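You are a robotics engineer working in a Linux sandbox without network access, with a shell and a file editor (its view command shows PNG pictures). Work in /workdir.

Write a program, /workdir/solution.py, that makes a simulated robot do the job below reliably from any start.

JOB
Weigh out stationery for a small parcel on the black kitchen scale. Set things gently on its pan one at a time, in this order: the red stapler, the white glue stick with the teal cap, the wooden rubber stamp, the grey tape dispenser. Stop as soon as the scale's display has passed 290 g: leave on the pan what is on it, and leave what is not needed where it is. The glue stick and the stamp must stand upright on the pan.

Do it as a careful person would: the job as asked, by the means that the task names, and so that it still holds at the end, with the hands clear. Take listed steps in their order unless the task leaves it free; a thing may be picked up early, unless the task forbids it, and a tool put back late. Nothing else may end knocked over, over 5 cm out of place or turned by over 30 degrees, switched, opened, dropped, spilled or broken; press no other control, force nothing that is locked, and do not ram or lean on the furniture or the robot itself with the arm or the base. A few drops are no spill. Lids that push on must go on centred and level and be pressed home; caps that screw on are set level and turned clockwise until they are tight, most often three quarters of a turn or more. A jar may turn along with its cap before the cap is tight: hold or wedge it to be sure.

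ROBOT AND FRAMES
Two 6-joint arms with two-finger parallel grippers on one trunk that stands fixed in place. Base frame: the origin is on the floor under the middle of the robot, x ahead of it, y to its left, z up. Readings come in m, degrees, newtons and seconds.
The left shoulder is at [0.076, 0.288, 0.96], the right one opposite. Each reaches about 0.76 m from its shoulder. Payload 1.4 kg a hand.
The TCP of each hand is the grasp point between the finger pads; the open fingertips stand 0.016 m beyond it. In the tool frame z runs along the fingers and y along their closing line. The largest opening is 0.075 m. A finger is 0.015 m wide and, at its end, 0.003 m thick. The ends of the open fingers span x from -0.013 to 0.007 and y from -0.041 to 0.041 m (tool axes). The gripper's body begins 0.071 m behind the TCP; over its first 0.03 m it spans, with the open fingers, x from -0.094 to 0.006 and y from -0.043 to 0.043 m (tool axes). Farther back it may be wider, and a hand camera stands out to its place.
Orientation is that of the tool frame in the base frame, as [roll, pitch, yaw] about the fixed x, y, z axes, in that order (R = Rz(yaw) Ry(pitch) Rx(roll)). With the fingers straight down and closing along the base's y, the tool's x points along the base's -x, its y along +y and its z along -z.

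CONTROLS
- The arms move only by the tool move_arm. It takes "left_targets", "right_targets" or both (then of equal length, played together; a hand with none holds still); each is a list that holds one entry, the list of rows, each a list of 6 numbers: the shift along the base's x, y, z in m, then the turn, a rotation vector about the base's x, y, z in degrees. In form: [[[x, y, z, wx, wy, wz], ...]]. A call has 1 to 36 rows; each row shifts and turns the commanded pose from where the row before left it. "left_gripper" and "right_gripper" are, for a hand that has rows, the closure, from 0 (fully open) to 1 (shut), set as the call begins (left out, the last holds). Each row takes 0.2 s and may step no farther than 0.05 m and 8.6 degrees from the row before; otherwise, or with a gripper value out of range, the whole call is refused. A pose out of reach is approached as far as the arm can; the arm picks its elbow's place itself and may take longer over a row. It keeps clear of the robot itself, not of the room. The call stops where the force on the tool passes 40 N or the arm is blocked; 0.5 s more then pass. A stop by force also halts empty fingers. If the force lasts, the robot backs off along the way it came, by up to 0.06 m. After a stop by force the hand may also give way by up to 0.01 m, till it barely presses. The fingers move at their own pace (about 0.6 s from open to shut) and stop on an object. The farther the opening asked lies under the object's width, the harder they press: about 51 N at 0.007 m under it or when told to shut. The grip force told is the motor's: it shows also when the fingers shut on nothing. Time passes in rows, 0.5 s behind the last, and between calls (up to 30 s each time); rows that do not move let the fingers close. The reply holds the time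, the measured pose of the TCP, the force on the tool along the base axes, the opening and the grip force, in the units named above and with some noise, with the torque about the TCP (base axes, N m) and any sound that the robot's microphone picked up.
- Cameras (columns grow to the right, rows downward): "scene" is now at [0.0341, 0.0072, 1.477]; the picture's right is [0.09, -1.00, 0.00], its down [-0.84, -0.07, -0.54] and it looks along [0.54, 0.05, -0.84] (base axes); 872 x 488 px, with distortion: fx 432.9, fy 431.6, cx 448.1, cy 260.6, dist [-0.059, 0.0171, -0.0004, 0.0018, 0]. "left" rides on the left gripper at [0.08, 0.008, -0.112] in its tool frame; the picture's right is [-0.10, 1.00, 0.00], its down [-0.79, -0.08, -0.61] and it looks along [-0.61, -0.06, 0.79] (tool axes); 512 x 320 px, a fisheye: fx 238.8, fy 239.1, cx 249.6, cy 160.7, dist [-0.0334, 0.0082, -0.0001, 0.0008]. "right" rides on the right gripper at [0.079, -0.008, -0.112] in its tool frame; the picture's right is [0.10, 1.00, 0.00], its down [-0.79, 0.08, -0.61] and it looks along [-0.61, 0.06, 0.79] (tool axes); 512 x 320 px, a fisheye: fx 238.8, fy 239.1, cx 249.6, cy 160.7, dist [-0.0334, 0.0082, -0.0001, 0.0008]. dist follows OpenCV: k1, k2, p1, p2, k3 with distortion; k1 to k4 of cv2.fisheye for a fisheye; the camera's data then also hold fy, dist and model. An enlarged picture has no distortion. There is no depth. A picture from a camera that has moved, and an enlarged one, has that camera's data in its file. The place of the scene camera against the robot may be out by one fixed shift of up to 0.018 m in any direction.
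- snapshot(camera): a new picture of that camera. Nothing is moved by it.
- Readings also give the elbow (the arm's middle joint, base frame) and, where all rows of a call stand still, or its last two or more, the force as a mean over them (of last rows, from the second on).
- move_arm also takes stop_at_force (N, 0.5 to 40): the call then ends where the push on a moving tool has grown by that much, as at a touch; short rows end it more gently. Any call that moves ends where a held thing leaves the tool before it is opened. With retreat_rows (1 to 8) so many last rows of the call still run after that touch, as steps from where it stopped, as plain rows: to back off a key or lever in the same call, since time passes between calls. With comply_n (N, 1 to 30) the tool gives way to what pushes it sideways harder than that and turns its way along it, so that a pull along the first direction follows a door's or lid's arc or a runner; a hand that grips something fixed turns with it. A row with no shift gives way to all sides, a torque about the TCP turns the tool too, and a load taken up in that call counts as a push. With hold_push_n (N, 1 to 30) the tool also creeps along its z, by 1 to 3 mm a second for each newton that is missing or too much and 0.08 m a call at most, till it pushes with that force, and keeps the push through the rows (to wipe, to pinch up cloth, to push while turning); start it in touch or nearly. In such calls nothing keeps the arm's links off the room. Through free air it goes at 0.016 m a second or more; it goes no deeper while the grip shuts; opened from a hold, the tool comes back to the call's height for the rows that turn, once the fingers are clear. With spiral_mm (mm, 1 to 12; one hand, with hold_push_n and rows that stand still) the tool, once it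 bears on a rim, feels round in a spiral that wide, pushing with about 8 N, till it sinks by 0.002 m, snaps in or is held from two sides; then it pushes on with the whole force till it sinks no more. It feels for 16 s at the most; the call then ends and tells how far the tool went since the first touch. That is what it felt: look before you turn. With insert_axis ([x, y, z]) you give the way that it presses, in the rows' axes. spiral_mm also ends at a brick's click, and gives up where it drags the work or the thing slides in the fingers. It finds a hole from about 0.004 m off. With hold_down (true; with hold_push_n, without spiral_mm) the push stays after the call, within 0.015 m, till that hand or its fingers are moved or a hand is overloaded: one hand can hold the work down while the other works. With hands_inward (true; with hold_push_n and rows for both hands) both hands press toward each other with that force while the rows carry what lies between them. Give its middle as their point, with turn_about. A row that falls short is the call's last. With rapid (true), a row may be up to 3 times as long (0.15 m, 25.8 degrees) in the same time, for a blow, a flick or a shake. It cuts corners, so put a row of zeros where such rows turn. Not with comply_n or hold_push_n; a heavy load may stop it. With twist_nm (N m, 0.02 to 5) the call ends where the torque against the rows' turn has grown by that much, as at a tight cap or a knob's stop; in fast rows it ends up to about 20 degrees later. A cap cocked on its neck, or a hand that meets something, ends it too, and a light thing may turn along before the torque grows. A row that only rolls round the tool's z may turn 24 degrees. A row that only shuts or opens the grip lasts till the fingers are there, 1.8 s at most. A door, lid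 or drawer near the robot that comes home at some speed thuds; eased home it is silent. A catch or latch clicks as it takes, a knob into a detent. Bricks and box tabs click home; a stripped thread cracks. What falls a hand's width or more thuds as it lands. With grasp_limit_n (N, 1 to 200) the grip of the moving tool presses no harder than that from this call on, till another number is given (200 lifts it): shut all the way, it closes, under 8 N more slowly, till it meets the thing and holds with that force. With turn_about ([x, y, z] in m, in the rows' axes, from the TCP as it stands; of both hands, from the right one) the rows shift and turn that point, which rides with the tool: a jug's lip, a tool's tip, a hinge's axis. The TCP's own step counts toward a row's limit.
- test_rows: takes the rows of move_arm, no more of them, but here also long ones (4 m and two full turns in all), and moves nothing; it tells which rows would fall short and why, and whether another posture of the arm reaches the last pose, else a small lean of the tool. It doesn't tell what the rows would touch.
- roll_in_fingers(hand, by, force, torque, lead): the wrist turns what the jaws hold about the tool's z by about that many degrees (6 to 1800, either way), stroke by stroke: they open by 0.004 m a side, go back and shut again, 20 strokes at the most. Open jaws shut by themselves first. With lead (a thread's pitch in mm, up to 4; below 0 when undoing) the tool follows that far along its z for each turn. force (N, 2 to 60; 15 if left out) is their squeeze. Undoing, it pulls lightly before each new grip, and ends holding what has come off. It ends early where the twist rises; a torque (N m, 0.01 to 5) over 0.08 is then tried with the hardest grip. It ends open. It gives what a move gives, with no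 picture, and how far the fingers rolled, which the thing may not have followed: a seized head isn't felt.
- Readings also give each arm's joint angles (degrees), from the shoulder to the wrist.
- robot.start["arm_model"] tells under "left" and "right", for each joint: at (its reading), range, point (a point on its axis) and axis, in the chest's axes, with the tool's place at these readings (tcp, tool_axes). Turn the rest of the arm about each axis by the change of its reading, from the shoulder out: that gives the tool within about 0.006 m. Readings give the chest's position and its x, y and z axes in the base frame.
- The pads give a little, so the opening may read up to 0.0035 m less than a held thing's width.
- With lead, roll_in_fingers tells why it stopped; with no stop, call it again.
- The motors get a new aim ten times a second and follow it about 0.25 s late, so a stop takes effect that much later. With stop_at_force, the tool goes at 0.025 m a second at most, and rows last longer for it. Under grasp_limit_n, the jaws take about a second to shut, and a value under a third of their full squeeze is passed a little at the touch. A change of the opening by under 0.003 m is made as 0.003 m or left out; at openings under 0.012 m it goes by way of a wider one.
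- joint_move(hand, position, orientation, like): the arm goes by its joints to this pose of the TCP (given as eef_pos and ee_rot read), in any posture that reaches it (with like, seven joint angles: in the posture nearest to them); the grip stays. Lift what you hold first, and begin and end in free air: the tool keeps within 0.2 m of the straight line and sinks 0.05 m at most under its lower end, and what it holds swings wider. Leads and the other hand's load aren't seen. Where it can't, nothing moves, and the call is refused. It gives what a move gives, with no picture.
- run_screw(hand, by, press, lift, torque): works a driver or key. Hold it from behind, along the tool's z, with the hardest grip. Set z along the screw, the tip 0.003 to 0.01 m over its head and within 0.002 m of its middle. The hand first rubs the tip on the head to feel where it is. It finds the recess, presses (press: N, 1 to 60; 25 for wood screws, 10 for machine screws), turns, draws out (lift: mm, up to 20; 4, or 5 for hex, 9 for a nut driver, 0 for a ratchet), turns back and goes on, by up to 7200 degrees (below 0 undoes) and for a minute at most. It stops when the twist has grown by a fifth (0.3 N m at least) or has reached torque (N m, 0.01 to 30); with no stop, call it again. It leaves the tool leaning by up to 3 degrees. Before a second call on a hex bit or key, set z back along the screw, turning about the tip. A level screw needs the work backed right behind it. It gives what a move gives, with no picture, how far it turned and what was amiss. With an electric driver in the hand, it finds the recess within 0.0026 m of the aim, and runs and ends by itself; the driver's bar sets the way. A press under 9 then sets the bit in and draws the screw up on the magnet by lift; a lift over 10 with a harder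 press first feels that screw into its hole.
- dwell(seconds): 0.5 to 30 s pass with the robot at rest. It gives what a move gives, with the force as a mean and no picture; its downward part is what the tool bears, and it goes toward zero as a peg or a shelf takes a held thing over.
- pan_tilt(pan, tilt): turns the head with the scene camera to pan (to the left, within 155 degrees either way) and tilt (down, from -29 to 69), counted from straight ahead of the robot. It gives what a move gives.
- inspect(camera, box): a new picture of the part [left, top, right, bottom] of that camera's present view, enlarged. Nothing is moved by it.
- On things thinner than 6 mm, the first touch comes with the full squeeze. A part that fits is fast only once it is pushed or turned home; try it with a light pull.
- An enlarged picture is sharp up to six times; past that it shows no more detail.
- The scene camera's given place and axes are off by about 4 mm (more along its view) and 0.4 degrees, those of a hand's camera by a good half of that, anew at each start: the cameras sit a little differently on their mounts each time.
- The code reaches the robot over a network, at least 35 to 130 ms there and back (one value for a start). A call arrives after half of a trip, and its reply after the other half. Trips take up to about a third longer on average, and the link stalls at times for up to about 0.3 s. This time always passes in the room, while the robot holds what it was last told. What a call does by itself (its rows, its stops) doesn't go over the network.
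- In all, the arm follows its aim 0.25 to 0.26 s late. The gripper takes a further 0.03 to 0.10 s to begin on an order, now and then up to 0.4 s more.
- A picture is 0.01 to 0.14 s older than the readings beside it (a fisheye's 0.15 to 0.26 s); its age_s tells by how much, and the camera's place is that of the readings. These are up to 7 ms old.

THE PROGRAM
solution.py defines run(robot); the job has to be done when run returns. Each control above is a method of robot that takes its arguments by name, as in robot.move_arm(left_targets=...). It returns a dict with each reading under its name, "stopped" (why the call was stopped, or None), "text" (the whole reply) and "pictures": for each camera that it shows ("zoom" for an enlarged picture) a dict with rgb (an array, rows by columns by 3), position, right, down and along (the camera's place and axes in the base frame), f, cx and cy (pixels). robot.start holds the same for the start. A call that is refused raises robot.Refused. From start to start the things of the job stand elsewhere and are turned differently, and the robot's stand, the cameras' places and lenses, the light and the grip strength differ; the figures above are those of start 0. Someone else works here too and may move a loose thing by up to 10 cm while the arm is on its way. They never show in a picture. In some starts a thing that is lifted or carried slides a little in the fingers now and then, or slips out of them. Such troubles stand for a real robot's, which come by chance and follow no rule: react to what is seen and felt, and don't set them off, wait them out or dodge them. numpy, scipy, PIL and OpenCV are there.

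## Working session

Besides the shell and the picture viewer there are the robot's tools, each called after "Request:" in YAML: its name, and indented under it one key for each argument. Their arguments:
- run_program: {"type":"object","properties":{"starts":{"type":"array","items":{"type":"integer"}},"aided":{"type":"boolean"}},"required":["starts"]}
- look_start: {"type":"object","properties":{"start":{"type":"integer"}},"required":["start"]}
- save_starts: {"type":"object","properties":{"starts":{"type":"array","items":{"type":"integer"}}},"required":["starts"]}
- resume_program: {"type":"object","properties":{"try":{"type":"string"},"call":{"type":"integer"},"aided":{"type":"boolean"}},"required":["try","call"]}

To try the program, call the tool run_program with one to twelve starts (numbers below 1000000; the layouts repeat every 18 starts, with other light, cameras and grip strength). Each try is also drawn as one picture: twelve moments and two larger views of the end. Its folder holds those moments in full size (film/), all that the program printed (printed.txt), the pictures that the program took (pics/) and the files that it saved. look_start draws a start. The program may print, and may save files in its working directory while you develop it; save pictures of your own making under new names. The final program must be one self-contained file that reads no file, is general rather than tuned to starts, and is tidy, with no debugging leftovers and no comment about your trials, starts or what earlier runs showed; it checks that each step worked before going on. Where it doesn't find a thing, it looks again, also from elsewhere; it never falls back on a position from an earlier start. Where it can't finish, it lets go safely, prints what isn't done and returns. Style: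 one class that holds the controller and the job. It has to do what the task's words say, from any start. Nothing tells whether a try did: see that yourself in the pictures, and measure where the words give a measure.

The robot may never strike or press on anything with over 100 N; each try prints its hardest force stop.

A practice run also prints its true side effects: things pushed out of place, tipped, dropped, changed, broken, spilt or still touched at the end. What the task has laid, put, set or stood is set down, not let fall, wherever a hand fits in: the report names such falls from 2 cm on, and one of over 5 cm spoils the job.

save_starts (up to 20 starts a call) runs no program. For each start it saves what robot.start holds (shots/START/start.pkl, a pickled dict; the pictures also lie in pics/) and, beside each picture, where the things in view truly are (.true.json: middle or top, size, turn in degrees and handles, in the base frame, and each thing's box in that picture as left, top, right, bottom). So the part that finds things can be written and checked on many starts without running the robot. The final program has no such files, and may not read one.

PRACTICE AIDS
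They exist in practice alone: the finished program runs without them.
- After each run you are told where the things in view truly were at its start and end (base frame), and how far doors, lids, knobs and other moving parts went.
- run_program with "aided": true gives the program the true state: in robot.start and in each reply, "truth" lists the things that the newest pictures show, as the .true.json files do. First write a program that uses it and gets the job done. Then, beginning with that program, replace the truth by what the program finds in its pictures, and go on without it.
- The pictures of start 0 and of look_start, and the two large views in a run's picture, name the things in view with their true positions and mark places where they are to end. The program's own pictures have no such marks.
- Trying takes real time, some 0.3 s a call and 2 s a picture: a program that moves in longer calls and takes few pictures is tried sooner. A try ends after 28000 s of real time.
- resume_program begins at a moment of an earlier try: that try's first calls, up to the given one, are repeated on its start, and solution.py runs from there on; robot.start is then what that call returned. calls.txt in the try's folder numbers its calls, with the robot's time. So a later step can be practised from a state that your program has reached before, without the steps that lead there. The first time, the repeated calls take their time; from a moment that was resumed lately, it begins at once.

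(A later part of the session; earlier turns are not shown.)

```bash
cd /workdir && sed -n 1,420p src/cls.py
```

```text
class Weigher:
    """The robot's controller and the job. A step that doesn't work out raises RuntimeError."""

    def __init__(self, robot):
        start = robot.start
        self.robot, self.reading, self.lenses = robot, dict(start), start['pictures']
        self.arms = {hand: describe_arm(start['arm_model'][hand], start['chest position']) for hand in HANDS}
        self.aims = {hand: self.read_pose(hand) for hand in HANDS}
        self.mounts = {hand: inverse(self.aims[hand]) @ camera_pose(self.lenses[hand]) for hand in HANDS}
        self.leads = {hand: np.zeros(6) for hand in HANDS}      # of the joints' commands, against friction
        self.errors = dict.fromkeys(HANDS)
        self.head = camera_pose(self.lenses['scene'])
        self.desk = USUAL_DESK_HEIGHT
        self.poses = {}             # where each thing was last seen
        self.lost = set(SHAPES)     # things whose place isn't known just now
        self.begun = []             # things that belong on the pan
        self.held = None            # name of the thing in the fingers
        self.hold = None            # its pose in the tool frame
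        self.hand = None            # the hand at work; the other one is parked

    # ------------------------------------------------------------- the job

    def run(self):
        trouble, failures = 'things do not stay in their places', 0
        for _ in range(ROUNDS):
            try:
                self.clear_hands()
                self.survey()
                name = self.next_thing()
                if name is None:
                    return
                self.calibrate()
                self.take(name)
                self.deliver()
                failures = 0
            except (RuntimeError, self.robot.Refused) as error:
                trouble, failures = error, failures + 1
                if failures == PATIENCE:
                    break
                print(f'Starting over: {trouble}.')
        self.give_up(trouble)

    def next_thing(self):
        """The thing to bring to the pan now, or None when there is nothing more to do."""
        for name in [SCALE] + self.begun:
            self.make_sure_of(name)
        amiss = [name for name in self.begun if not self.is_placed(name)]
        if amiss:
            return amiss[0]
        grams = self.weigh()
        print(f'The display reads {grams} g.')
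        if grams > LIMIT:
            return None
        if len(self.begun) == len(ORDER):
            print(f'Not done: everything is on the pan, and the display has not passed {LIMIT} g.')
            return None
        self.begun.append(ORDER[len(self.begun)])
        return self.next_thing() if self.begun[-1] == ORDER[-1] else self.begun[-1]

    def off_place(self, name, T):
        """How far a thing at T, in the scale's frame, is from its place; all move up when the last thing is needed."""
        return np.linalg.norm(T[..., :2, 3] - HANDLING[name]['places'][ORDER[-1] in self.begun], axis=-1)

    def fits_pan(self, name, T, slack):
        if ORDER[-1] in self.begun:
            return on_pan(name, T, slack + 0.011) & (self.off_place(name, T) < slack + 0.005)
        return on_pan(name, T, slack)

    def is_placed(self, name):
        T = inverse(self.poses[SCALE]) @ self.poses[name]
        return self.fits_pan(name, T, 0.007) and lean(T) < 10

    def give_up(self, trouble):
        try:
            self.clear_hands()
        except (RuntimeError, self.robot.Refused) as error:
            print(f'The hands are not clear: {error}.')
        print(f'Not done: the display was not seen to pass {LIMIT} g; {trouble}.')
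        for name in self.begun:
            if name in self.lost or not self.is_placed(name):
                print(f'The {name} is not known to be in its place on the pan.')

    # ------------------------------------------------- taking and setting down

    def is_sideways(self, name):
        """Whether the fingers close on a thing's top and base."""
        return abs(self.hold[1, 2]) > 0.7 if self.held == name else on_side(name, self.poses[name])

    def handling(self, name):
        return ON_SIDE if self.is_sideways(name) else HANDLING[name]

    def take(self, name):
        """Grips a thing, planning anew whenever it turns out to lie differently."""
        self.make_sure_of(name)
        for _ in range(4):
            self.clear_hands()
            hand, grasp = self.plan(name)
            self.hand = hand
            self.travel(hand, self.above(hand, grasp))
            if self.close_in(hand, name, grasp):
                break
        else:
            raise RuntimeError(f'the {name} does not stay where it is seen')
        point = pose(grip_point(name, self.poses[name]))
        grip = inverse(self.tool(hand)) @ self.poses[name] @ point
        self.move(hand, [], rest=6, grasp_limit_n=self.handling(name)['force'], **{f'{hand}_gripper': 1.0})
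        grip[1, 3] = 0                  # the pads centre it
        if self.is_sideways(name):      # and its base settles flat against one of them
            grip = stepped(grip, np.r_[0, 0, 0, np.cross(grip[:3, 2], [0, grip[1, 2], 0])])
        self.held, self.hold = name, grip @ inverse(point)
        self.check_grip(hand)

    def close_in(self, hand, name, grasp):
        """Brings the open fingers round a thing by sight; False if the plan no longer fits."""
        offset = inverse(self.poses[name]) @ grasp
        self.review(self.look('scene'), set(SHAPES) - {name})
        opening = self.widest_opening(hand, name, grasp)
        self.open(hand, opening)
        target = grasp
        for height in (0.05, 0, 0, 0):
            view = self.look(hand)
            self.spot(view, name)
            before, target = target, self.poses[name] @ offset
            if apart(target, grasp) > 0.02 or self.room(hand, name, target, opening) < 0.004:
                return False
            if apart(target, self.tool(hand)) < 0.003 and apart(target, before) < 0.003:
                return True
            self.settle(hand, drawn_up(target, height))
        return apart(target, self.tool(hand)) < 0.006

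    def deliver(self):
        """Lifts the held thing, carries it by stages, looking at it after each, and sets it down."""
        hand, name, goal = self.hand, self.held, None
        self.settle(hand, raised(self.tool(hand), CARRY_HEIGHT), pace=0.01)
        for _ in range(16):
            self.look_round(hand)
            goal, route = self.plan_carrying(hand, name, goal)
            step = step_between(self.poses[name], goal)
            if np.hypot(*step[:2]) > 0.006 or np.linalg.norm(step[3:]) > np.radians(4):
                self.move(hand, route[:STAGE if len(route) > 1.5 * STAGE else None], pace=0.012)
            elif step[2] < -1.5 * CARRY_HEIGHT:
                self.settle(hand, raised(goal, 0.01) @ inverse(self.hold), pace=0.008)
            else:
                self.lower(hand, goal)
                self.check_hold(self.look(hand), hand)
                if np.linalg.norm(step_between(self.poses[name], goal)[3:5]) < np.radians(6):
                    return self.release(hand)
                self.settle(hand, raised(self.tool(hand), CARRY_HEIGHT), pace=0.008)
        raise RuntimeError(f'the {name} does not get to its place')

    def lower(self, hand, goal):
        """Creeps down until the display shows the touch; without its help, until just past the goal."""
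        empty = self.read_display('scene') if self.floor_under(self.held, goal) > self.desk else None
        target = goal @ inverse(self.hold)
        self.settle(hand, raised(target, 0.005), pace=0.005, tries=1)
        for _ in range(6 if empty is None else 12):
            height = self.tool(hand)[2, 3] - target[2, 3]
            grams = None if empty is None else self.read_display('scene')
            if height < -0.001 if grams is None else grams > empty + HANDLING[self.held]['touch']:
                return
            if height < -0.012 or self.reading[f'{hand}_force'][2] > 12:
                return
            self.move(hand, [raised(target, height - 0.002)], rest=0)

    def release(self, hand):
        name, tool = self.held, self.tool(hand)
        opening = self.widest_opening(hand, name, tool)
        self.held = None
        self.lost.add(name)
        self.open(hand, opening)
        if apart(drawn_back(tool), tool) > 0.01:
            wide = raised(tool, (FULL_OPENING - opening) / 2)       # the lower finger stays where it is
            self.move(hand, [wide, drawn_back(wide)], pace=0.004, **{f'{hand}_gripper': 0.0})

    def check_grip(self, hand):
        name, width = self.held, self.opening(hand)
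        if width < 0.7 * HANDLING[name]['width'] or 'left the tool' in (self.reading['stopped'] or ''):
            self.held = None
            self.lost.add(name)
            raise RuntimeError(f'the {name} is not in the fingers')
        self.poses[name] = self.tool(hand) @ self.hold

    def clear_hands(self):
        """Sets down whatever is held where it is, lets go, and parks."""
        if self.held:
            floor = self.floor_under(self.held, self.poses[self.held])
            drop = resting(SHAPES[self.held], self.poses[self.held], floor)[2, 3] - self.poses[self.held][2, 3]
            self.move(self.hand, [raised(self.tool(self.hand), drop - 0.004)], pace=0.004, stop_at_force=8)
            self.release(self.hand)
        for hand, side in HANDS.items():
            parked = pose((0.2, 0.39 * side, 1), pointing(0, 0))
            if apart(self.tool(hand), parked) > 0.03:
                if self.opening(hand) < 0.02 or self.reading[f'{hand}_grip_force'] > 3:
                    self.open(hand, 0.06)
                self.travel(hand, parked)
        self.hand = None

    # ------------------------------------------------------------- planning

    def plan(self, name):
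        """The hand and the grasp with which to bring a thing to the pan, or else to a handier place."""
        T = self.poses[name]
        grasps, awkwardness = grasps_of(name, T)
        options = []
        for hand in HANDS:
            costs = awkwardness + self.pose_costs(hand, name, grasps)
            costs += np.linalg.norm(T[:3, 3] - self.arms[hand]['base']) / 0.08
            options += [(cost, hand, grasp) for cost, grasp in zip(costs, grasps) if cost < np.inf]
        options.sort(key=lambda option: option[0])
        for goals, goal_costs in self.goals(name):
            best, tried = (np.inf, None, None), []
            for cost, hand, grasp in options:
                kind = hand, *np.round(grasp[2, :3], 2)
                if cost + goal_costs.min(initial=np.inf) < best[0] and tried.count(kind) < 2:
                    tried.append(kind)
                    more, _, route = self.placing(hand, name, inverse(grasp) @ T, goals, goal_costs, best[0] - cost)
                    if cost + more < best[0] and self.in_reach(hand, grasp, route):
                        best = cost + more, hand, grasp
            if best[1]:
                return best[1:]
        self.lost.add(name)
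        raise RuntimeError(f'there is no way to move the {name}')

    def plan_carrying(self, hand, name, goal):
        """The goal of the held thing and the tool's route to it; an earlier goal is kept while it can be."""
        kept = [] if goal is None else [(goal[None], np.zeros(1))]
        for goals, costs in chain(kept, self.goals(name)):
            cost, goal, route = self.placing(hand, name, self.hold, goals, costs)
            if cost < np.inf:
                return goal, route
        raise RuntimeError(f'there is no place for the {name}')

    def goals(self, name):
        """Poses to set a thing down in, with their costs: on the pan, or else on the desk, to take it anew."""
        T, scale, shape, stands = self.poses[name], self.poses[SCALE], SHAPES[name], HANDLING[name]['stands']
        length = np.ptp(corners(shape), axis=0) @ [1, -1, 0]
        if not self.is_sideways(name):
            x, y, yaw = combinations(*np.linspace(-0.06, 0.06, 13) + PAN_MIDDLE[:, None], np.arange(0, 360, 10))
            goals = pose(np.c_[x, y, np.full_like(x, PAN_TOP)], turn('z', yaw))
            costs = self.off_place(name, goals) / 0.012 + 40 * length * abs(np.sin(np.radians(yaw)))
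            fitting = self.fits_pan(name, goals, 0)
            yield scale @ goals[fitting], costs[fitting]
        x, y, yaw = combinations(np.arange(0.3, 0.56, 0.025), np.arange(-0.35, 0.36, 0.025), np.arange(0, 360, 30))
        crosswise = 40 * length * abs(np.sin(np.radians(yaw)))
        leans = np.copysign(RIGHTING_LEANS, T[2, 1]) if self.is_sideways(name) else [0]
        attitudes = [(turn('x', angle), crosswise) for angle in leans]
        if lean(T) > TIPPED:    # a thing that has to stand is easiest to raise with its top slanting toward the robot
            as_it_lies = turn('z', -bearing(T[:3, 2 if stands else 0])) @ T[:3, :3]
            attitudes.append((as_it_lies, 8 * abs(np.cos(np.radians(yaw)) + 0.5) if stands else crosswise))
        for attitude, costs in attitudes:
            goals = resting(shape, pose(np.c_[x, y, 0 * x], turn('z', yaw) @ attitude), self.desk)
            free = clearance(apply(goals, lattice(shape) * [1, 1, 0.1]), 0, self.floors()[:1]) > 0.03
            yield goals[free], (costs + np.hypot(x - 0.42, y - scale[1, 3]) / 0.03)[free]

    def placing(self, hand, name, hold, goals, costs, limit=np.inf):
        """The cheapest of the goals for a thing held so: the cost, the goal and the tool's route."""
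        costs = costs + np.linalg.norm(step_between(self.poses[name], goals)[:, 3:], axis=1) / 1.5
        goals, costs = goals[costs < limit], costs[costs < limit]
        costs += self.pose_costs(hand, name, goals @ inverse(hold))
        if self.is_sideways(name):
            costs += self.pose_costs(hand, name, drawn_back(goals @ inverse(hold)))
        goals, costs = goals[costs < limit], costs[costs < limit]
        costs += crowding(clearance(apply(goals, lattice(SHAPES[name])), 0, self.obstacles(name)) + 0.003)
        costs += 2 * self.hides_display(hand, goals @ inverse(hold))
        best = np.inf, None, None
        for k in np.argsort(costs)[:8]:
            if costs[k] < min(limit, best[0]):
                cost, route = self.route(hand, name, hold, goals[k])
                if costs[k] + cost < best[0]:
                    best = costs[k] + cost, goals[k], route
        return best

    def route(self, hand, name, hold, goal):
        """The best low way to carry a thing to over its goal: the cost and the tool's poses."""
        shape, obstacles = SHAPES[name], self.obstacles(name) + self.floors()
        step = step_between(self.poses[name], goal)
        length = np.hypot(*step[:2])
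        share = np.linspace(0, 1, 3 + int(max(length, 0.12 * np.linalg.norm(step[3:])) / 0.012))[:, None]
        bulges = np.array([0, 0.15, -0.15, 0.3, -0.3, 0.5, -0.5])
        aside = bulges[:, None, None] * 4 * share * (1 - share) * np.r_[np.cross(UP, step[:3]), 0, 0, 0]
        ways = resting(shape, stepped(self.poses[name], (share * step + aside).reshape(-1, 6)), self.desk)
        tools = ways @ inverse(hold)
        lifts = np.maximum(lift_needed(apply(ways, lattice(shape)), 0, obstacles),
                           lift_needed(*self.spheres(hand, tools, self.handling(name)['width']), obstacles))
        lifts = maximum_filter1d(lifts.reshape(len(bulges), -1), 3) + CARRY_HEIGHT
        tools = raised(tools, lifts.ravel())
        costs = np.maximum(lifts.max(axis=1) - 0.04, 0) / 0.008 + 15 * length * bulges ** 2
        costs += 0.3 * self.strain(hand, tools, 1).reshape(lifts.shape).mean(axis=1)
        return costs.min(), tools.reshape(*lifts.shape, 4, 4)[np.argmin(costs)]

    def pose_costs(self, hand, name, tools):
        """What it costs to come straight down into these tool poses, the fingers just clear of the thing."""
        costs = self.strain(hand, tools, 2 if self.held else 7) + 0.3 * self.strain(hand, self.above(hand, tools), 1)
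        opening, fine = self.handling(name)['width'] + 0.013, costs < np.inf
        costs[fine] += crowding(self.room(hand, name, tools[fine], opening))
        return costs

    def strain(self, hand, tools, least):
        """How awkward tool poses are for an arm; infinite with fewer than least degrees to spare."""
        arm = self.arms[hand]
        angles = posture(arm, self.as_read(hand, tools))[0]
        spare = np.degrees((arm['play'] - abs(wrapped(angles - arm['middle']))).min(axis=-1))
        spare = np.minimum(spare, 0.6 * (np.degrees(angles[..., 2]) - LEAST_BEND))
        return np.where(spare > least, (np.maximum(25 - spare, 0) / 10) ** 2, np.inf)

    def spheres(self, hand, tools, opening):
        """Centres and radii of spheres that cover the hand and the outer part of its arm."""
        centres, radii = hand_spheres(opening)
        _, points, axes = posture(self.arms[hand], tools)
        shoulder, elbow, fourth, wrist = np.moveaxis(points[..., 1:5, :], -2, 0)
        crank = elbow + 0.06 * np.cross(unit(fourth - elbow), axes[..., 1, :])
        arm = np.stack([*np.linspace(shoulder, elbow, 6)[3:], *np.linspace(crank, fourth, 6),
                        wrist + 0.045 * axes[..., 4, :]], axis=-2)
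        return np.concatenate([apply(tools, centres), arm], axis=-2), np.r_[radii, np.full(10, 0.045)]

    def obstacles(self, name):
        """Prisms round the robot's body and round the things, but for the scale and the one named."""
        prisms = list(BODY)
        for other, T in self.poses.items():
            if other not in (name, SCALE):
                shape = SHAPES[other]
                parts = [points for _, points in shape] if HANDLING[other]['stands'] else [corners(shape)]
                prisms += [prism(apply(T, points), bearing(T[:3, 0])) for points in parts]
        return prisms

    def floors(self):
        """Prisms for the scale and for the desk."""
        T = self.poses[SCALE]
        return [prism(apply(T, corners(SHAPES[SCALE])), bearing(T[:3, 0])), prism(apply(T, lathe((2000, 0))))]

    def room(self, hand, name, tools, opening):
        """The gap round the robot at these tool poses; it may come nearer to the floors than to the things."""
        spheres = self.spheres(hand, tools, opening)
        return np.minimum(clearance(*spheres, self.obstacles(name)), clearance(*spheres, self.floors()) + 0.005)

    def hides_display(self, hand, tools):
        centres, radii = self.spheres(hand, tools, 0.04)
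        display = apply(self.poses[SCALE], [middle(DISPLAY)])[0]
        off_line = np.linalg.norm(np.cross(centres - display, unit(self.head[:3, 3] - display)), axis=-1)
        return (off_line < radii + 0.025).any(axis=-1)

    def widest_opening(self, hand, name, tool):
        openings = np.minimum(self.handling(name)['width'] + np.array([0.05, 0.035, 0.024, 0.018, 0.013]), FULL_OPENING)
        gaps = [min(self.room(hand, name, tool, opening), 0.012) for opening in openings]
        return openings[np.argmax(np.round(gaps, 3))]

    def above(self, hand, tools):
        """Tool poses raised until the hand passes over everything, and drawn in where the arm is stretched."""
        centres, radii = hand_spheres(FULL_OPENING)
        lowest = (apply(tools, centres)[..., 2] - radii).min(axis=-1)
        tools = raised(tools, np.maximum(self.desk + TRAVEL_HEIGHT - lowest, 0))
        points = posture(self.arms[hand], self.as_read(hand, tools))[1]
        span = points[..., 3, :] - points[..., 1, :]
        excess = np.linalg.norm(span, axis=-1, keepdims=True) - 0.96 * sum(self.arms[hand]['lengths'][1:3])
        return pose(tools[..., :3, 3] - np.maximum(excess, 0) * unit(span) * [1, 1, 0], tools[..., :3, :3])

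    def way_over(self, hand, target):
        """Tool poses that lead straight up, and then over everything to a pose."""
        ends = self.as_read(hand, np.array([self.above(hand, self.tool(hand)), target]))
        return [*self.above(hand, self.as_true(hand, swing(self.arms[hand], *ends)))[:-1], target]

    def in_reach(self, hand, grasp, route):
        """Whether the arm can come down to a grasp, follow a route and get away again."""
        coming, going = self.way_over(hand, self.above(hand, grasp)), drawn_back(route[-1])
        waypoints = [*coming, grasp, *route[::-(1 + len(route) // 22)][::-1], going, self.above(hand, going)]
        rows = as_rows(np.array([self.aims[hand], *self.as_read(hand, np.array(waypoints))]))
        return 'fall short' not in self.robot.test_rows(**{f'{hand}_targets': [rows]})['text']

    # --------------------------------------------------------------- seeing

    def look(self, camera, around=None):
        """An enlarged picture round some points, or else of all that matters to that camera."""
        lens = self.lenses[camera]
        place = self.head if camera == 'scene' else self.tool(camera) @ self.mounts[camera]
        if around is not None:
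            box = box_round(lens, place, around)
        elif camera == 'scene':
            box = box_round(lens, place, np.column_stack(combinations(*WORK_AREA.T, [self.desk, self.desk + 0.1])))
        else:
            box = (np.tile(lens['rgb'].shape[1::-1], 2) * [0.2, 0, 0.78, 0.72]).astype(int).tolist()
        picture = self.robot.inspect(camera=camera, box=box)['pictures']['zoom']
        if camera == 'scene':
            place = camera_pose(picture)
            robot = [centre + radius * BALL for hand in HANDS
                     for centre, radius in zip(*self.spheres(hand, self.tool(hand), self.opening(hand)))]
        else:
            parts = [points for _, points in fingers(self.opening(camera))] + [PALM]
            robot = [apply(self.tool(camera), points) for points in parts]
        return dict(name=camera, camera=place, f=picture['f'], centre=np.array([picture['cx'], picture['cy']]),
                    rgb=picture['rgb'], layers=layers(picture['rgb'], desk_white(picture['rgb'])), robot=robot)

    def sight_of(self, view, name):
        """The view, marked with what may hide a thing."""
        others = [apply(T, points) for other, T in self.poses.items() if other not in {name, SCALE} | self.lost
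                  for _, points in SHAPES[other]]
        return behind(view, view['robot'] + others)

    def turn_head(self, pan, tilt):
        self.robot.pan_tilt(pan=pan, tilt=tilt)
        self.head = camera_pose(self.robot.snapshot(camera='scene')['pictures']['scene'])

    def survey(self):
        if SCALE in self.lost:
            self.turn_head(*HEAD_POSES[0])
        self.review(self.look('scene'), SHAPES)

    def review(self, view, names):
        """Checks that things are where they were, and looks for those that aren't."""
        for name in SHAPES:
            if name in names and name not in self.lost:
                seen = follow(self.sight_of(view, name), SHAPES[name], self.poses[name], spread(6, 2, 0.7, 3), 0.01)
                if seen['visible'] > 0.4 and (seen['match'] < 0.4 or apart(seen['pose'], self.poses[name]) > 0.009):
                    self.lost.add(name)
            if name in names and name in self.lost and (name == SCALE or SCALE in self.poses):
                self.find(view, name)

    def find(self, view, name):
        """Looks closely at the patches of a thing's colour, those near its last place first."""
        spots = colour_spots(view, SHAPES[name], self.desk)
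        if name in self.poses:
```

```bash
cd /workdir && sed -n 420,700p src/cls.py
```

```text
        if name in self.poses:
            spots = spots[np.argsort(np.linalg.norm(spots - self.poses[name][:3, 3], axis=1))]
        least = 0.5 if name in self.poses else 0.3      # a faint sight is better than none, to keep clear of
        size, best, found = np.ptp(corners(SHAPES[name]), axis=0).max(), 0.72 * least, None
        for spot in spots:
            if best < 0.65:
                close = self.look('scene', spot + (0.6 * size + 0.06) * BALL) if view['name'] == 'scene' else view
                seen = self.recognise(self.sight_of(close, name), name, spot)
                if seen['match'] > least and seen['match'] * seen['visible'] > best:
                    best, found = seen['match'] * seen['visible'], seen['pose']
        if found is not None:
            self.poses[name] = found
            self.lost.discard(name)
            if name == SCALE:
                self.poses[name], self.desk = pose(found[:3, 3], turn('z', bearing(found[:3, 0]))), found[2, 3]

    def recognise(self, view, name, spot):
        """The best fit of a thing, lying in any way, whose colour shows at spot."""
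        shape, fits = SHAPES[name], []
        reach = 0.5 * np.ptp(shape[0][1], axis=0).max() + 0.015
        doubt = spread(15, 2 if SCALE in self.poses else 30, 0.7, 10)

        def merit(seen):
            return seen['share'] * seen['match'] * darkness(view, shape, seen['pose'])

        def refit(T, doubt):
            return follow(view, shape, self.seated(view, name, T), doubt, 0.01)

        for attitude in ATTITUDES[name]:
            rotations = turn('z', np.arange(0, 360, 10)) @ turn('xy', attitude)
            guesses = [align(view, shape, self.seated(view, name, pose(spot - R @ middle(shape[:1]), R)), reach)
                       for R in rotations]
            guesses.sort(key=lambda guess: -guess[0])
            fits.append(max((refit(T, doubt) for _, T in guesses[:4]), key=merit))
        best = max(fits, key=merit)
        if name == SCALE:
            return best
        doubt = spread(10, 4, 10, 10)
        askew = max((refit(refit(seen['pose'], doubt)['pose'], doubt) for seen in fits), key=merit)
        self.both = best, askew, merit(best), merit(askew)
        return askew if askew['match'] > 0.65 and merit(askew) > 1.15 * merit(best) else best

    def seated(self, view, name, T):
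        """T slid along the line of sight until the thing rests on the scale or the desk."""
        ray = apply(T, [middle(SHAPES[name][:1])])[0] - view['camera'][:3, 3]
        for floor in (self.desk + PAN_TOP, self.desk):
            slid = pose(T[:3, 3] + ray / ray[2] * (resting(SHAPES[name], T, floor) - T)[2, 3], T[:3, :3])
            if self.floor_under(name, slid) == floor:
                break
        return slid

    def floor_under(self, name, T):
        if name == SCALE:
            return self.desk
        points = apply(inverse(self.poses[SCALE]) @ T, lattice(SHAPES[name]))
        foot = points[points[:, 2] < points[:, 2].min() + 0.012].mean(axis=0)
        return self.desk + PAN_TOP * (abs(foot) < corners(SHAPES[SCALE]).max(axis=0))[:2].all()

    def make_sure_of(self, name):
        """Looks for a lost thing with the head turned other ways, and then with the hands."""
        if name not in self.lost:
            return
        self.clear_hands()
        for head in (*HEAD_POSES[1:], HEAD_POSES[0]):
            if name in self.lost or head == HEAD_POSES[0]:
                self.turn_head(*head)
                self.review(self.look('scene'), self.lost | {name})
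        if name in self.lost and name != SCALE:
            self.calibrate()
            for hand, side in HANDS.items():
                for x, y in ((0.33, 0.3), (0.52, 0.3), (0.52, 0.08), (0.33, 0.08)):
                    if name in self.lost:
                        self.travel(hand, pose((x, y * side, self.desk + 0.24), pointing(0, 30)))
                        self.find(self.look(hand), name)
                self.clear_hands()
        if name in self.lost:
            raise RuntimeError(f'the {name} is nowhere to be seen')

    def spot(self, view, name):
        """Takes a thing's pose from a hand's picture."""
        doubt = spread(4, 1, 0.2, 3) if self.is_sideways(name) else spread(8, 4, 1, 4)
        seen = follow(self.sight_of(view, name), SHAPES[name], self.poses[name], doubt, 0.02)
        if seen['match'] > 0.45:
            self.poses[name] = seen['pose']
            return
        self.lost.add(name)
        self.find(view, name)
        if name in self.lost:
            raise RuntimeError(f'the {name} is not where it was')

    def look_round(self, hand):
        """While carrying: checks the other things, the arm's errors and the hold."""
        self.review(self.look('scene'), set(SHAPES) - {self.held})
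        view = self.look(hand)
        self.check_hold(view, hand)
        self.sight_scale(view, hand, self.read_pose(hand), spread(6, 6, 1.5, 1.5), 0.015)
        self.poses[self.held] = self.tool(hand) @ self.hold

    def check_hold(self, view, hand):
        """Measures how the held thing sits in the fingers; it may have slid or swung between the pads."""
        name, tool = self.held, self.tool(hand)
        if self.is_sideways(name):      # the grip bends it out of shape
            return
        view = dict(self.sight_of(view, name), camera=self.mounts[hand])
        shape = [(colour, points - inverse(self.hold)[:3, 3]) for colour, points in SHAPES[name]]
        expected, swing = pose(rotation=self.hold[:3, :3]), HANDLING[name]['swing']
        seen = follow(view, shape, expected, np.r_[0.003, 0.001, 0.003, np.radians([swing, 3, swing])], 0.008)
        if seen['match'] < 0.6:
            starts = pose(rotation=turn('y', [-40, -25, -12, 0, 12, 25, 40])) @ expected
            doubt = np.r_[0.008, 0.002, 0.008, np.radians([3 * swing, 10, 3 * swing])]
            other = max((follow(view, shape, T, doubt, 0.02) for T in starts), key=lambda fitted: fitted['support'])
            seen = other if other['support'] > 1.2 * seen['support'] else seen
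        if seen['match'] > 0.35:
            self.hold = seen['pose'] @ inverse(expected) @ self.hold
        self.poses[name] = tool @ self.hold

    def read_display(self, camera):
        """The grams that the display shows, or None if it can't be read from here."""
        scale = self.poses[SCALE]
        view = behind(self.look(camera, apply(scale, middle(DISPLAY) + 0.07 * BALL * [0.8, 1, 0])), [])
        seen = follow(view, DISPLAY, scale, spread(5, 10, 0.5, 1), 0.02)
        if seen['match'] < 0.75 or seen['visible'] < 0.95:
            return None
        low, high = corners(DISPLAY).min(axis=0), corners(DISPLAY).max(axis=0)
        face = np.column_stack(combinations(*map(np.linspace, high, low, (96, 240, 1))))
        pixels = project(view, apply(seen['pose'], face)).reshape(96, 240, 2)
        return read_number(sample(view['rgb'].astype(np.float32).mean(axis=2), pixels))

    def weigh(self):
        """A steady reading of the display, from the head or else from a hand."""
        for camera in ('scene', *HANDS):
            if camera != 'scene':
                self.calibrate()
                self.travel(camera, self.viewpoints(camera, apply(self.poses[SCALE], [middle(DISPLAY)])[0])[0])
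            readings = [self.read_display(camera)]
            while len(readings) < 5 and (readings[-1] is None or readings.count(readings[-1]) < 2):
                self.robot.dwell(seconds=0.5)
                readings.append(self.read_display(camera))
            self.clear_hands()
            if readings[-1] is not None and readings.count(readings[-1]) > 1:
                return readings[-1]
        raise RuntimeError('the display cannot be read')

    # ----------------------------------------------------- the arms' errors

    def calibrate(self):
        """Lets each hand look at its fingers and at the scale from several sides."""
        for hand in HANDS:
            if self.errors[hand]:
                continue
            scale, views = self.poses[SCALE], []
            for viewpoint in self.viewpoints(hand, scale[:3, 3]):
                self.travel(hand, viewpoint)
                views.append((self.look(hand), self.read_pose(hand)))
            self.clear_hands()
            self.survey()
            if self.poses[SCALE] is not scale or SCALE in self.lost:
                raise RuntimeError('the scale has moved')
            shape, doubt = fingers(self.opening(hand)), spread(2.3, 2.3, 0.25, 0.25)
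            fits = [follow(behind(dict(view, camera=self.mounts[hand]), []), shape, pose(), doubt, 0.01)
                    for view, _ in views]
            shifts = [seen['pose'][:3, 3] for seen in fits if seen['match'] > 0.2]
            if shifts:
                self.mounts[hand][:3, 3] -= np.median(shifts, axis=0)
            for view, read in views:
                self.sight_scale(view, hand, read, spread(30, 30, 5, 5), 0.09)
            if not self.errors[hand] or len(self.errors[hand]['sightings']) < 3:
                self.errors[hand] = None
                raise RuntimeError(f'the {hand} hand has no good sight of the scale')

    def viewpoints(self, hand, target):
        """Up to six unlike tool poses from which a hand's camera sees a point, the handiest first."""
        heading, tilt, distance = combinations(np.arange(-45, 46, 15), np.arange(5, 56, 10), (0.3, 0.34, 0.38, 0.42))
        rotations = pointing(heading + bearing(target - self.arms[hand]['base']), tilt)
        offsets = self.mounts[hand][:3, 3] + distance[:, None] * unit(np.array([-0.25, 0, 1]))
        tools = pose(target - (rotations @ offsets[..., None])[..., 0], rotations)
        costs = self.strain(hand, tools, 8) + crowding(self.room(hand, SCALE, tools, FULL_OPENING) - 0.03)
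        costs += 10 * distance + abs(heading) / 45 + abs(tilt - 25) / 30
        costs[tools[:, 2, 3] < self.above(hand, tools)[:, 2, 3]] = np.inf
        order = [k for k in np.argsort(costs) if costs[k] < np.inf]
        if not order:
            raise RuntimeError(f'the {hand} hand cannot look at the scale')
        angles, chosen = posture(self.arms[hand], tools)[0], order[:1]
        for _ in range(5):
            chosen.append(min(order, key=lambda k: likeness(wrapped(angles[k] - angles[chosen]), 0).max()))
        return tools[chosen]

    def sight_scale(self, view, hand, read, doubt, reach):
        """Learns an arm's error from where its camera sees the scale; read is the tool's pose as it was read."""
        believed, scale = self.as_true(hand, read), self.poses[SCALE]
        view = dict(self.sight_of(view, SCALE), camera=believed @ self.mounts[hand])
        seen = follow(view, SHAPES[SCALE], scale, doubt, reach)
        if seen['match'] < 0.65 or seen['visible'] < 0.3 or SCALE in self.lost:
            return
        lever = np.eye(6)
        lever[:3, 3:] = np.cross(np.eye(3), believed[:3, 3] - scale[:3, 3]).T
        error = step_between(read, scale @ inverse(seen['pose']) @ believed) - lever @ seen['step']
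        covariance = 4 * lever @ seen['covariance'] @ lever.T + np.diag(spread(0.5, 0.5, 0.1, 0.1) ** 2)
        earlier = self.errors[hand]['sightings'] if self.errors[hand] else []
        self.errors[hand] = explain(earlier + [(*error_modes(self.arms[hand], read), error, covariance)])

    def error_at(self, hand, read):
        known = self.errors[hand]
        if not known:
            return np.zeros(read.shape[:-2] + (6,))
        angles, modes = error_modes(self.arms[hand], read)
        return known['offsets'] @ modes + likeness(angles, known['angles']) @ known['rests']

    def as_true(self, hand, read):
        return stepped(read, self.error_at(hand, read))

    def as_read(self, hand, true):
        return stepped(true, -self.error_at(hand, stepped(true, -self.error_at(hand, true))))

    # --------------------------------------------------------------- moving

    def read_pose(self, hand):
        return pose(self.reading[f'{hand}_eef_pos'], turn('xyz', self.reading[f'{hand}_ee_rot']))

    def opening(self, hand):
        return self.reading[f'{hand}_grip_width']

    def tool(self, hand):
        """Where the tool truly is."""
        return self.as_true(hand, self.read_pose(hand))

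    def move(self, hand, waypoints, pace=0.033, catch_up=1.0, rest=1, **options):
        """Takes the tool through true poses, making good that share of its present lag, and rests some rows."""
        rows = []
        if len(waypoints):
            start = stepped(self.aims[hand], catch_up * step_between(self.aims[hand], self.read_pose(hand)))
            path = subdivided(np.array([start, *self.as_read(hand, np.array(waypoints))]), pace)
            angles, modes = error_modes(self.arms[hand], path)
            leads = [self.leads[hand]]
            for change in np.diff(angles, axis=0):
                leads.append(np.clip(leads[-1] + 4 * change, -DRAG, DRAG))
            rows = as_rows(stepped(path, np.einsum('kj,kjs->ks', leads, modes[:, :6])))
            self.aims[hand], self.leads[hand] = path[-1], leads[-1]
        rows += [[0.0] * 6] * rest
        for first in range(0, len(rows), 36):
            self.reading = self.robot.move_arm(**{f'{hand}_targets': [rows[first:first + 36]]}, **options)
            if self.reading['stopped']:
                self.aims[hand], self.leads[hand] = self.read_pose(hand), np.zeros(6)
            if self.held and hand == self.hand:
                self.check_grip(hand)
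            if self.reading['stopped']:
                if 'stop_at_force' in options:
                    return
                raise RuntimeError(self.reading['stopped'])
        if catch_up and apart(self.aims[hand], self.read_pose(hand)) > 0.035:
            self.move(hand, [self.tool(hand)], catch_up=0)      # the command comes back to the hand
            raise RuntimeError(f'the {hand} hand does not get where it is sent')

    def settle(self, hand, target, pace=0.02, tries=3):
        """Moves to a pose and makes good what the soft joints leave."""
        self.move(hand, [target], pace)
        for _ in range(tries):
            if apart(self.tool(hand), target) < 0.002:
                break
            self.move(hand, [target], pace, catch_up=0.7)

    def travel(self, hand, target):
        """Takes the empty hand straight up, and over everything to a pose, where it opens."""
        clear, *way = self.way_over(hand, target)
        if self.tool(hand)[2, 3] < clear[2, 3] - 0.015:
            self.move(hand, [clear], pace=0.02, rest=0)
        self.move(hand, way, **{f'{hand}_gripper': 0.0})

    def open(self, hand, opening):
        self.move(hand, [], rest=3, **{f'{hand}_gripper': float(1 - opening / FULL_OPENING)})


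def run(robot):
    Weigher(robot).run()
```

```bash
cd /workdir && sed -n 330,414p src/head.py; cat dev/replay.py; cat dev/replay_rep.py; cat src/inject.py src/plots.py src/debug.py
```

```text
DRAG = np.radians([0.1, 0.52, 0.32, 0.28, 0.2, 0.2])    # by which friction makes each joint trail its command

# The arms' errors: an offset of each joint, a shift of the whole arm, and a rest that goes with the posture.
OFFSET_VARIANCE = np.r_[np.full(6, np.radians(3)), np.full(3, 0.01)] ** 2
REST_VARIANCE = spread(3, 3, 0.4, 0.4) ** 2


def posture(arm, T):
    """Angles, points and axes of the six joints that put the tool at T."""
    wrist, finger = apply(T, [arm['wrist']])[..., 0, :], T[..., :3, 2]
    out = unit((wrist - arm['base']) * [1, 1, 0])
    side = np.cross(UP, out)
    link = unit(finger - side * dot(finger, side)[..., None])
    shoulder, fourth = arm['base'] + arm['lengths'][0] * out, wrist - arm['lengths'][3] * link
    upper, fore = arm['lengths'][1:3]
    chord, span = unit(fourth - shoulder), np.linalg.norm(fourth - shoulder, axis=-1, keepdims=True)
    along = np.clip((upper ** 2 - fore ** 2 + span ** 2) / (2 * span), -upper, upper)
    elbow = shoulder + along * chord + np.sqrt(upper ** 2 - along ** 2) * np.cross(chord, side)
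    pitches = [np.arctan2(dot(part, out), part[..., 2]) for part in (elbow - shoulder, fourth - elbow, link)]
    fifth = np.cross(link, side)
    angles = [np.arctan2(out[..., 1], out[..., 0]), pitches[0], pitches[1] - pitches[0], pitches[2] - pitches[1],
              np.arcsin(np.clip(dot(finger, side), -1, 1)),
              np.arctan2(dot(T[..., :3, 0], np.cross(finger, fifth)), dot(T[..., :3, 0], fifth))]
    points = np.broadcast_arrays(arm['base'], shoulder, elbow, fourth, wrist, wrist)
    axes = np.broadcast_arrays(UP, side, side, side, fifth, finger)
    return np.stack(angles, axis=-1), np.stack(points, axis=-2), np.stack(axes, axis=-2)


def describe_arm(model, chest):
    """Link lengths and joint ranges, the latter in the angles of posture(), from the robot's arm model."""
    at, ranges, points, axes = (np.delete(model[key], 2, axis=0) for key in ('at', 'range', 'point', 'axis'))
    points = points + chest
    tool = pose(np.add(model['tcp'], chest), Rotation.from_matrix(np.transpose(model['tool_axes'])).as_matrix())
    base = np.r_[points[0, :2], points[1, 2]]
    wrist = points[5] + axes[5] * dot(points[4] - points[5], axes[5])
    arm = dict(base=base, wrist=apply(inverse(tool), [wrist])[0],
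               lengths=np.linalg.norm(np.diff([base, *points[1:4], wrist], axis=0), axis=1))
    angles, _, own_axes = posture(arm, tool)
    arm['middle'] = angles + np.sign(dot(axes, own_axes)) * np.radians(ranges.mean(axis=1) - at)
    arm['play'] = np.radians(np.ptp(ranges, axis=1)) / 2
    return arm


def wrapped(angle):
    return (angle + np.pi) % (2 * np.pi) - np.pi


def swing(arm, A, B):
    """Tool poses from A to B along which all joints turn evenly, within their ranges."""
    play = arm['play'] - np.radians(3)
    ends = np.clip(wrapped(posture(arm, np.array([A, B]))[0] - arm['middle']), -play, play)
    yaw, *bends, aside, roll = (arm['middle'] + np.linspace(*ends, 10)).T
    pitches = np.cumsum(bends, axis=0)
    out, up = arm['lengths'][0] + arm['lengths'][1:] @ np.sin(pitches), arm['lengths'][1:] @ np.cos(pitches)
    rotations = turn('ZYX', np.degrees([yaw, pitches[2], -aside]).T) @ turn('z', np.degrees(roll) + 180)
    return pose(arm['base'] + np.c_[out * np.cos(yaw), out * np.sin(yaw), up] - rotations @ arm['wrist'], rotations)


def error_modes(arm, T):
    """Joint angles at T, and the tool's steps for an offset of each joint and a shift of the whole arm."""
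    angles, points, axes = posture(arm, T)
    modes = np.concatenate([np.cross(axes, T[..., None, :3, 3] - points), axes], axis=-1)
    shifts = np.broadcast_to(np.eye(3, 6), modes.shape[:-2] + (3, 6))
    return wrapped(angles - arm['middle']), np.concatenate([modes, shifts], axis=-2)


def likeness(angles, others):
    """How alike the remaining errors of two postures are."""
    return np.exp(-0.5 * ((angles[..., None, :] - others) ** 2).sum(axis=-1) / 0.45 ** 2)


def explain(sightings):
    """Fits an arm's errors to sightings, each (angles, modes, error, covariance), leaving out those that clash."""
    angles, modes, errors, covariances = map(np.array, zip(*sightings))
    modes = np.hstack(modes)
    precision = np.linalg.inv(modes.T * OFFSET_VARIANCE @ modes + block_diag(*covariances)
                              + np.kron(likeness(angles, angles), np.diag(REST_VARIANCE)))
    weights = (precision @ errors.ravel()).reshape(-1, 6)
    blocks = precision.reshape(len(weights), 6, -1, 6)
    surprises = [weight @ np.linalg.solve(blocks[k, :, k], weight) for k, weight in enumerate(weights)]
    if max(surprises) > 50 and len(sightings) > 1:
        return explain([sighting for k, sighting in enumerate(sightings) if k != np.argmax(surprises)])
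    return dict(sightings=sightings, offsets=OFFSET_VARIANCE * (modes @ weights.ravel()), angles=angles,
                rests=REST_VARIANCE * weights)

exec(open('/workdir/dev/side.py').read().split("\nif __name__")[0]); exec(open('/workdir/src/cls.py').read())
import re,time
w=Weigher.__new__(Weigher); w.lost=set(); w.held=None; part=int(sys.argv[1]); rows=[]
for f in sorted(sum((glob.glob(f'runs/{p}*/views.pkl') for p in sys.argv[2:]),[]))[part::2]:
    run=f.split('/')[1]; log=open(f'runs/{run}/log.txt').read().split('\n'); V,R=load(run)
    for r in R:
        if 'spot' not in r or run=='026_start2167' and r['id']>150: continue
        k=next(k for k,l in enumerate(log) if 'recognise #%d %s'%(r['id'],r['what']) in l)
        t=re.search(r'find .* vs truth \[(.*?)\] yaw (\S+) tilt (\S+)',log[k+1])
        v=view_of(run,r); w.poses=dict(v['poses']); w.desk=v['desk']; w.both=None
        s=w.recognise(v,r['what'],r['spot'])
        rows.append(dict(run=run,id=r['id'],cam=v['name'],what=r['what'],tilt=float(t.group(3)) if t and t.group(3)!='None' else None,dyaw=float(t.group(2)) if t else None,old=r['pose'],om=r['match'],new=s,both=w.both))
    _C.clear()
pickle.dump(rows,open(f'dev/replay{part}.pkl','wb'))
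exec(open('/workdir/src/head.py').read())
import pickle,collections
np.set_printoptions(precision=2,suppress=True,linewidth=200)
R=sum((pickle.load(open(f'dev/replay{k}.pkl','rb')) for k in (0,1)),[])
st=collections.defaultdict(list)
for r in R:
    n=r['new']; T=n['pose']; d=step_between(r['old'],T); sh=np.linalg.norm(apply(T,[middle(SHAPES[r['what']])])-apply(r['old'],[middle(SHAPES[r['what']])]))*1000
    ask=r['both'] and n is not r['both'][0] and n['pose'] is not r['both'][0]['pose']
    ratio=r['both'][3]/max(r['both'][2],1e-6) if r['both'] else 0
    if r['om']>0.5: st[r['what']].append((r['om'],n['match'],bool(ask),ratio))
    dy=(bearing(T[:3,0])-bearing(r['old'][:3,0])+180)%360-180
    if r['what'] in (SCALE,'glue stick'): dy=0 if r['what']!=SCALE else dy
    if r['what']=='rubber stamp': dy=(dy+90)%180-90
    if max(r['om'],n['match'])>0.5 and (ask or sh>8 or abs(lean(T)-lean(r['old']))>4 or abs(dy)>8):
        print(r['run'],r['id'],r['cam'],r['what'],'truth',r['tilt'],r['dyaw'],'old m%.2f l%.0f'%(r['om'],lean(r['old'])),'new m%.2f v%.2f l%.0f dy%.0f shift %.0f'%(n['match'],n['visible'],lean(T),dy,sh),'ASKEW %.2f'%ratio if ask else '')
for k,v in st.items(): v=np.array(v); print(k,len(v),v.mean(0),np.sort(v[:,3])[-8:])


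# ---- practice only: stage troubles, to try the recovery
import os, json
def edge_distance(w, T, name):
    c = apply(inverse(w.poses[SCALE]) @ T, [middle(SHAPES[name])])[..., 0, :2]
    return (abs(c) - [0.1095, 0.0845]).max(axis=-1)
class Staged(Debug):
    plot = []
    def due(s, kind, name=None):
        for p in s.plot:
            if p[0] == kind and (name is None or p[1] == name):
                s.plot.remove(p); log('STAGED', p); return p
    def plan_carrying(s, hand, name, goal):
        goal, route = super().plan_carrying(hand, name, goal)
        p = s.due('prop', name)
        if p:   # name, distance of the lower edge from the scale, roll toward the scale, yaw
            S, T = s.poses[SCALE], s.poses[name]; side = np.sign(T[1, 3] - S[1, 3]); flip = 180 * (goal[0, 0] < 0)
            def at(d, roll, h): 
                R = turn('z', p[4]) @ turn('x', side * roll) @ turn('z', flip)
                edge = np.array([0, -side * 0.019, 0]) @ turn('z', flip)
                return resting(SHAPES[name], pose(S[:3, 3] + [-0.02, side * (0.0845 + d), 0] - R @ edge, R), s.desk + h) @ inverse(s.hold)
            s.settle(hand, at(p[2], 0, 0.025), pace=0.012); s.settle(hand, at(p[2], p[3], 0.02), pace=0.012); s.settle(hand, at(p[2], p[3], 0.004), pace=0.012)
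            s.held = None; s.lost.add(name); s.open(hand, 0.043); s.move(hand, [drawn_up(s.tool(hand), 0.05)], pace=0.004)
            raise RuntimeError('staged slip')
        p = s.due('drop', name) or s.due('topple', name) or s.due('fail', name)
        if p:
            route = subdivided(route, 0.002); d = edge_distance(s, route @ s.hold, name)
            k = int(np.argmax(d < p[2])) if (d < p[2]).any() else len(d) - 1
            s.move(hand, route[list(range(0, k, 6)) + [k]], pace=0.012)
            if p[0] == 'fail': raise RuntimeError('staged failure')
            if p[0] == 'topple':
                T = s.tool(hand) @ s.hold; tool = s.tool(hand)
                R = Rotation.from_rotvec(np.radians(p[3]) * tool[:3, 1] + np.radians(p[4]) * np.cross(tool[:3, 1], UP)).as_matrix()
                G = resting(SHAPES[name], pose(tool[:3, 3], R) @ pose(-tool[:3, 3]) @ T, s.floor_under(name, T) + 0.01)
                s.settle(hand, G @ inverse(s.hold), pace=0.012)
            s.held = None; s.lost.add(name); s.open(hand, 0.075)
            raise RuntimeError('staged slip')
        return goal, route
    def take(s, name):
        if s.due('stop', name): raise SystemExit
        p = s.due('moved', name)
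        if p:
            T = s.poses[p[2]]; s.poses[p[2]] = pose(T[:3, 3] + [p[3], p[4], 0], turn('z', p[5]) @ T[:3, :3])
        return super().take(name)
    def close_in(s, hand, name, grasp):
        return super().close_in(hand, name, grasp)
    def read_display(s, camera):
        return None if camera == 'scene' and ['blind'] in s.plot else super().read_display(camera)
    def find(s, view, name):
        if view['name'] == 'scene' and ['hide', name] in s.plot and name not in s.begun[:-1] and not s.__dict__.get('shown'): return
        super().find(view, name)
        if ['hide', name] in s.plot and name not in s.lost: s.shown = True
def run(robot):
    global LIMIT
    w = STATE['w'] = Staged(Spy(robot))
    key = '%.4f' % sum(robot.start['left_eef_pos'] + robot.start['right_eef_pos'])
    log('CWD', os.getcwd(), key)
    digits = ''.join(c if c.isdigit() else ' ' for c in os.getcwd().split('start')[-1]).split() if 'start' in os.getcwd() else []
    w.plot = list(PLOTS[int(digits[0]) // 18 % len(PLOTS)] if digits else PLOTS[int(robot.start['pictures']['scene']['rgb'].sum()) % len(PLOTS)])
    print('staged', w.plot)
    if ['limit'] in w.plot: LIMIT = 400
    try: w.run()
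    except SystemExit: pass
    except Exception: traceback.print_exc(file=LOG); raise
    finally:
        log('END cpu %.0f' % time.process_time()); pickle.dump((VIEWS, RECORD), open('views.pkl', 'wb'))
PLOTS = [
 [['prop', 'stapler', 0.028, 47, 0], ['stop', 'glue stick']],
 [['prop', 'stapler', 0.020, 45, 8], ['stop', 'glue stick']],
 [['prop', 'stapler', 0.034, 48, -10], ['stop', 'glue stick']],
]


# ---- debugging tail (not part of the final program)
import pickle, time, traceback
np.set_printoptions(precision=1, suppress=True, linewidth=200)
LOG = open('log.txt', 'w'); RECORD = []; STATE = dict(w=None, n=0, truth={})
def log(*a):
    print('%6.1f' % STATE['w'].reading.get('clock', 0), *a, file=LOG, flush=True)
def mm(step): return '[%s | %s]' % (' '.join('%.1f' % v for v in step[:3] * 1000), ' '.join('%.1f' % v for v in np.degrees(step[3:])))
def brief(T):
    return '(%.3f %.3f %.3f yaw %.0f lean %.1f)' % (*T[:3, 3], bearing(T[:3, 0]), lean(T))
def name_of(shape):
    if shape is DISPLAY: return 'display'
    for n, s in SHAPES.items():
        if s is shape or (len(s) == len(shape) and s[0][0] == shape[0][0] and len(s[0][1]) == len(shape[0][1])): return n
    return 'fingers'
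_follow = follow
def follow(view, shape, T, doubt, reach):
    seen = _follow(view, shape, T, doubt, reach)
    if not STATE.get('quiet'):
        log('    fit #%d %s %s m%.2f v%.2f s%.0f' % (view['id'], view['name'], name_of(shape), seen['match'], seen['visible'], seen['support']), mm(step_between(T, seen['pose'])))
        RECORD.append(dict(id=view['id'], camera=view['camera'], what=name_of(shape), shape=shape, T=T, doubt=doubt, reach=reach, pose=seen['pose'], match=seen['match'],
                           free=cv2.imencode('.png', np.uint16(np.minimum(view['free'], 9) * 1000))[1]))
    return seen
VIEWS = {}; MOVES = []
class Spy:
    def __init__(s, robot): s.r = robot; s.start = robot.start; s.Refused = robot.Refused
    def __getattr__(s, k):
        f = getattr(s.r, k)
        def call(**a):
            r = f(**a); STATE['n'] += 1
            for t in r.get('truth') or []: STATE['truth'][t['name']] = t
            if k == 'test_rows' and 'fall short' in r['text']: log('   test_rows', r['text'][:200])
            if k == 'move_arm': MOVES.append((a, {x: y for x, y in r.items() if x not in ('truth', 'text', 'pictures')}, STATE['w'].held))
            if r.get('stopped'): log('   STOPPED', r['stopped'])
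            return r
        return call
class Debug(Weigher):
    def look(s, camera, around=None):
        v = super().look(camera, around); v['id'] = STATE['n']
        VIEWS[v['id']] = {k: x for k, x in v.items() if k not in ('layers', 'robot')}
        VIEWS[v['id']].update(poses=dict(s.poses), desk=s.desk, rgb=cv2.imencode('.png', v['rgb'])[1], robot=v['robot'])
        return v
    def versus(s, name):
        t, S = STATE['truth'].get(name), STATE['truth'].get('kitchen scale')
        if not t or not S or name not in s.poses or 'yaw' not in t: return ''
        own = apply(s.poses[name], [middle(SHAPES[name])])[0] - s.poses[SCALE][:3, 3]
        return 'vs truth %s yaw %.0f tilt %s' % ((own - t['centre'] + S['centre'])[:2] * 1000, (bearing(s.poses[name][:3, 0]) - t['yaw'] + 180) % 360 - 180, t.get('tilt'))
    def recognise(s, view, name, spot):
        STATE['quiet'] = True; seen = super().recognise(view, name, spot); STATE['quiet'] = False
        log('   recognise #%d %s at %s m%.2f v%.2f s%.0f' % (view['id'], name, np.round(spot * 1000), seen['match'], seen['visible'], seen['support']), brief(seen['pose']))
        RECORD.append(dict(id=view['id'], camera=view['camera'], what=name, shape=SHAPES[name], spot=spot, pose=seen['pose'], match=seen['match'],
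                           free=cv2.imencode('.png', np.uint16(np.minimum(view['free'], 9) * 1000))[1]))
        return seen
    def find(s, view, name):
        super().find(view, name); log('  find', name, 'LOST' if name in s.lost else s.versus(name))
    def plan(s, name):
        t = time.process_time(); hand, g = super().plan(name)
        head = bearing(np.cross(g[:3, 1], UP))
        log('PLAN', name, hand, brief(s.poses[name]), 'heading %.0f tilt %.0f' % (head, np.degrees(np.arctan2(g[:3, 2] @ turn('z', head)[:, 0], -g[2, 2]))), '%.1fs' % (time.process_time() - t))
        return hand, g
    def plan_carrying(s, hand, name, goal):
        goal, route = super().plan_carrying(hand, name, goal)
        log('  carry', brief(s.poses[name]), s.versus(name), '-> scale', brief(inverse(s.poses[SCALE]) @ goal), len(route), 'top %.0f' % (1000 * (apply(route @ s.hold, corners(SHAPES[name]))[..., 2].min(1).max() - s.desk)))
        return goal, route
    def move(s, hand, waypoints, pace=0.033, catch_up=1.0, rest=1, **o):
        try: super().move(hand, waypoints, pace, catch_up, rest, **o)
        finally:
            log('   move', hand, len(waypoints), np.round(s.tool(hand)[:3, 3] * 1000), 'miss', mm(step_between(s.aims[hand], s.read_pose(hand))), 'w %.1f f %.0f' % (s.reading[hand + '_grip_width'] * 1000, s.reading[hand + '_grip_force']), 'F', s.reading[hand + '_force'])
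    def sight_scale(s, view, hand, read, doubt, reach):
        before = s.error_at(hand, read); super().sight_scale(view, hand, read, doubt, reach)
        log('   sight', hand, len(s.errors[hand]['sightings']) if s.errors[hand] else 0, 'error', mm(s.error_at(hand, read)), 'change', mm(s.error_at(hand, read) - before))
    def calibrate(s):
        old = {h: m.copy() for h, m in s.mounts.items()}; todo = not all(s.errors.values()); super().calibrate()
        if todo: log('MOUNTS', [(s.mounts[h] - old[h])[:3, 3] * 1000 for h in HANDS], [np.degrees(s.errors[h]['offsets'][:6]) for h in HANDS])
    def read_display(s, camera):
        STATE['quiet'] = False; g = super().read_display(camera); log('   display', camera, g); return g
    def spot(s, view, name):
        super().spot(view, name); log('  spot', brief(s.poses[name]), s.versus(name))
for _n in ('take', 'deliver', 'lower', 'release', 'survey', 'make_sure_of', 'close_in'):
    def _wrap(n):
        def f(s, *a):
            log(n.upper(), *[x for x in a if isinstance(x, str)])
            try: return getattr(Weigher, n)(s, *a)
            except RuntimeError as e: log('!!', n, e); raise
        return f
    setattr(Debug, _n, _wrap(_n))
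def run(robot):
    w = STATE['w'] = Debug(Spy(robot))
    try: w.run()
    except Exception: traceback.print_exc(file=LOG); raise
    finally:
        log('END cpu %.0f' % time.process_time()); pickle.dump((VIEWS, RECORD), open('views.pkl', 'wb'))
        pickle.dump((MOVES, {x: y for x, y in robot.start.items() if x != 'pictures'}), open('moves.pkl', 'wb'))
```

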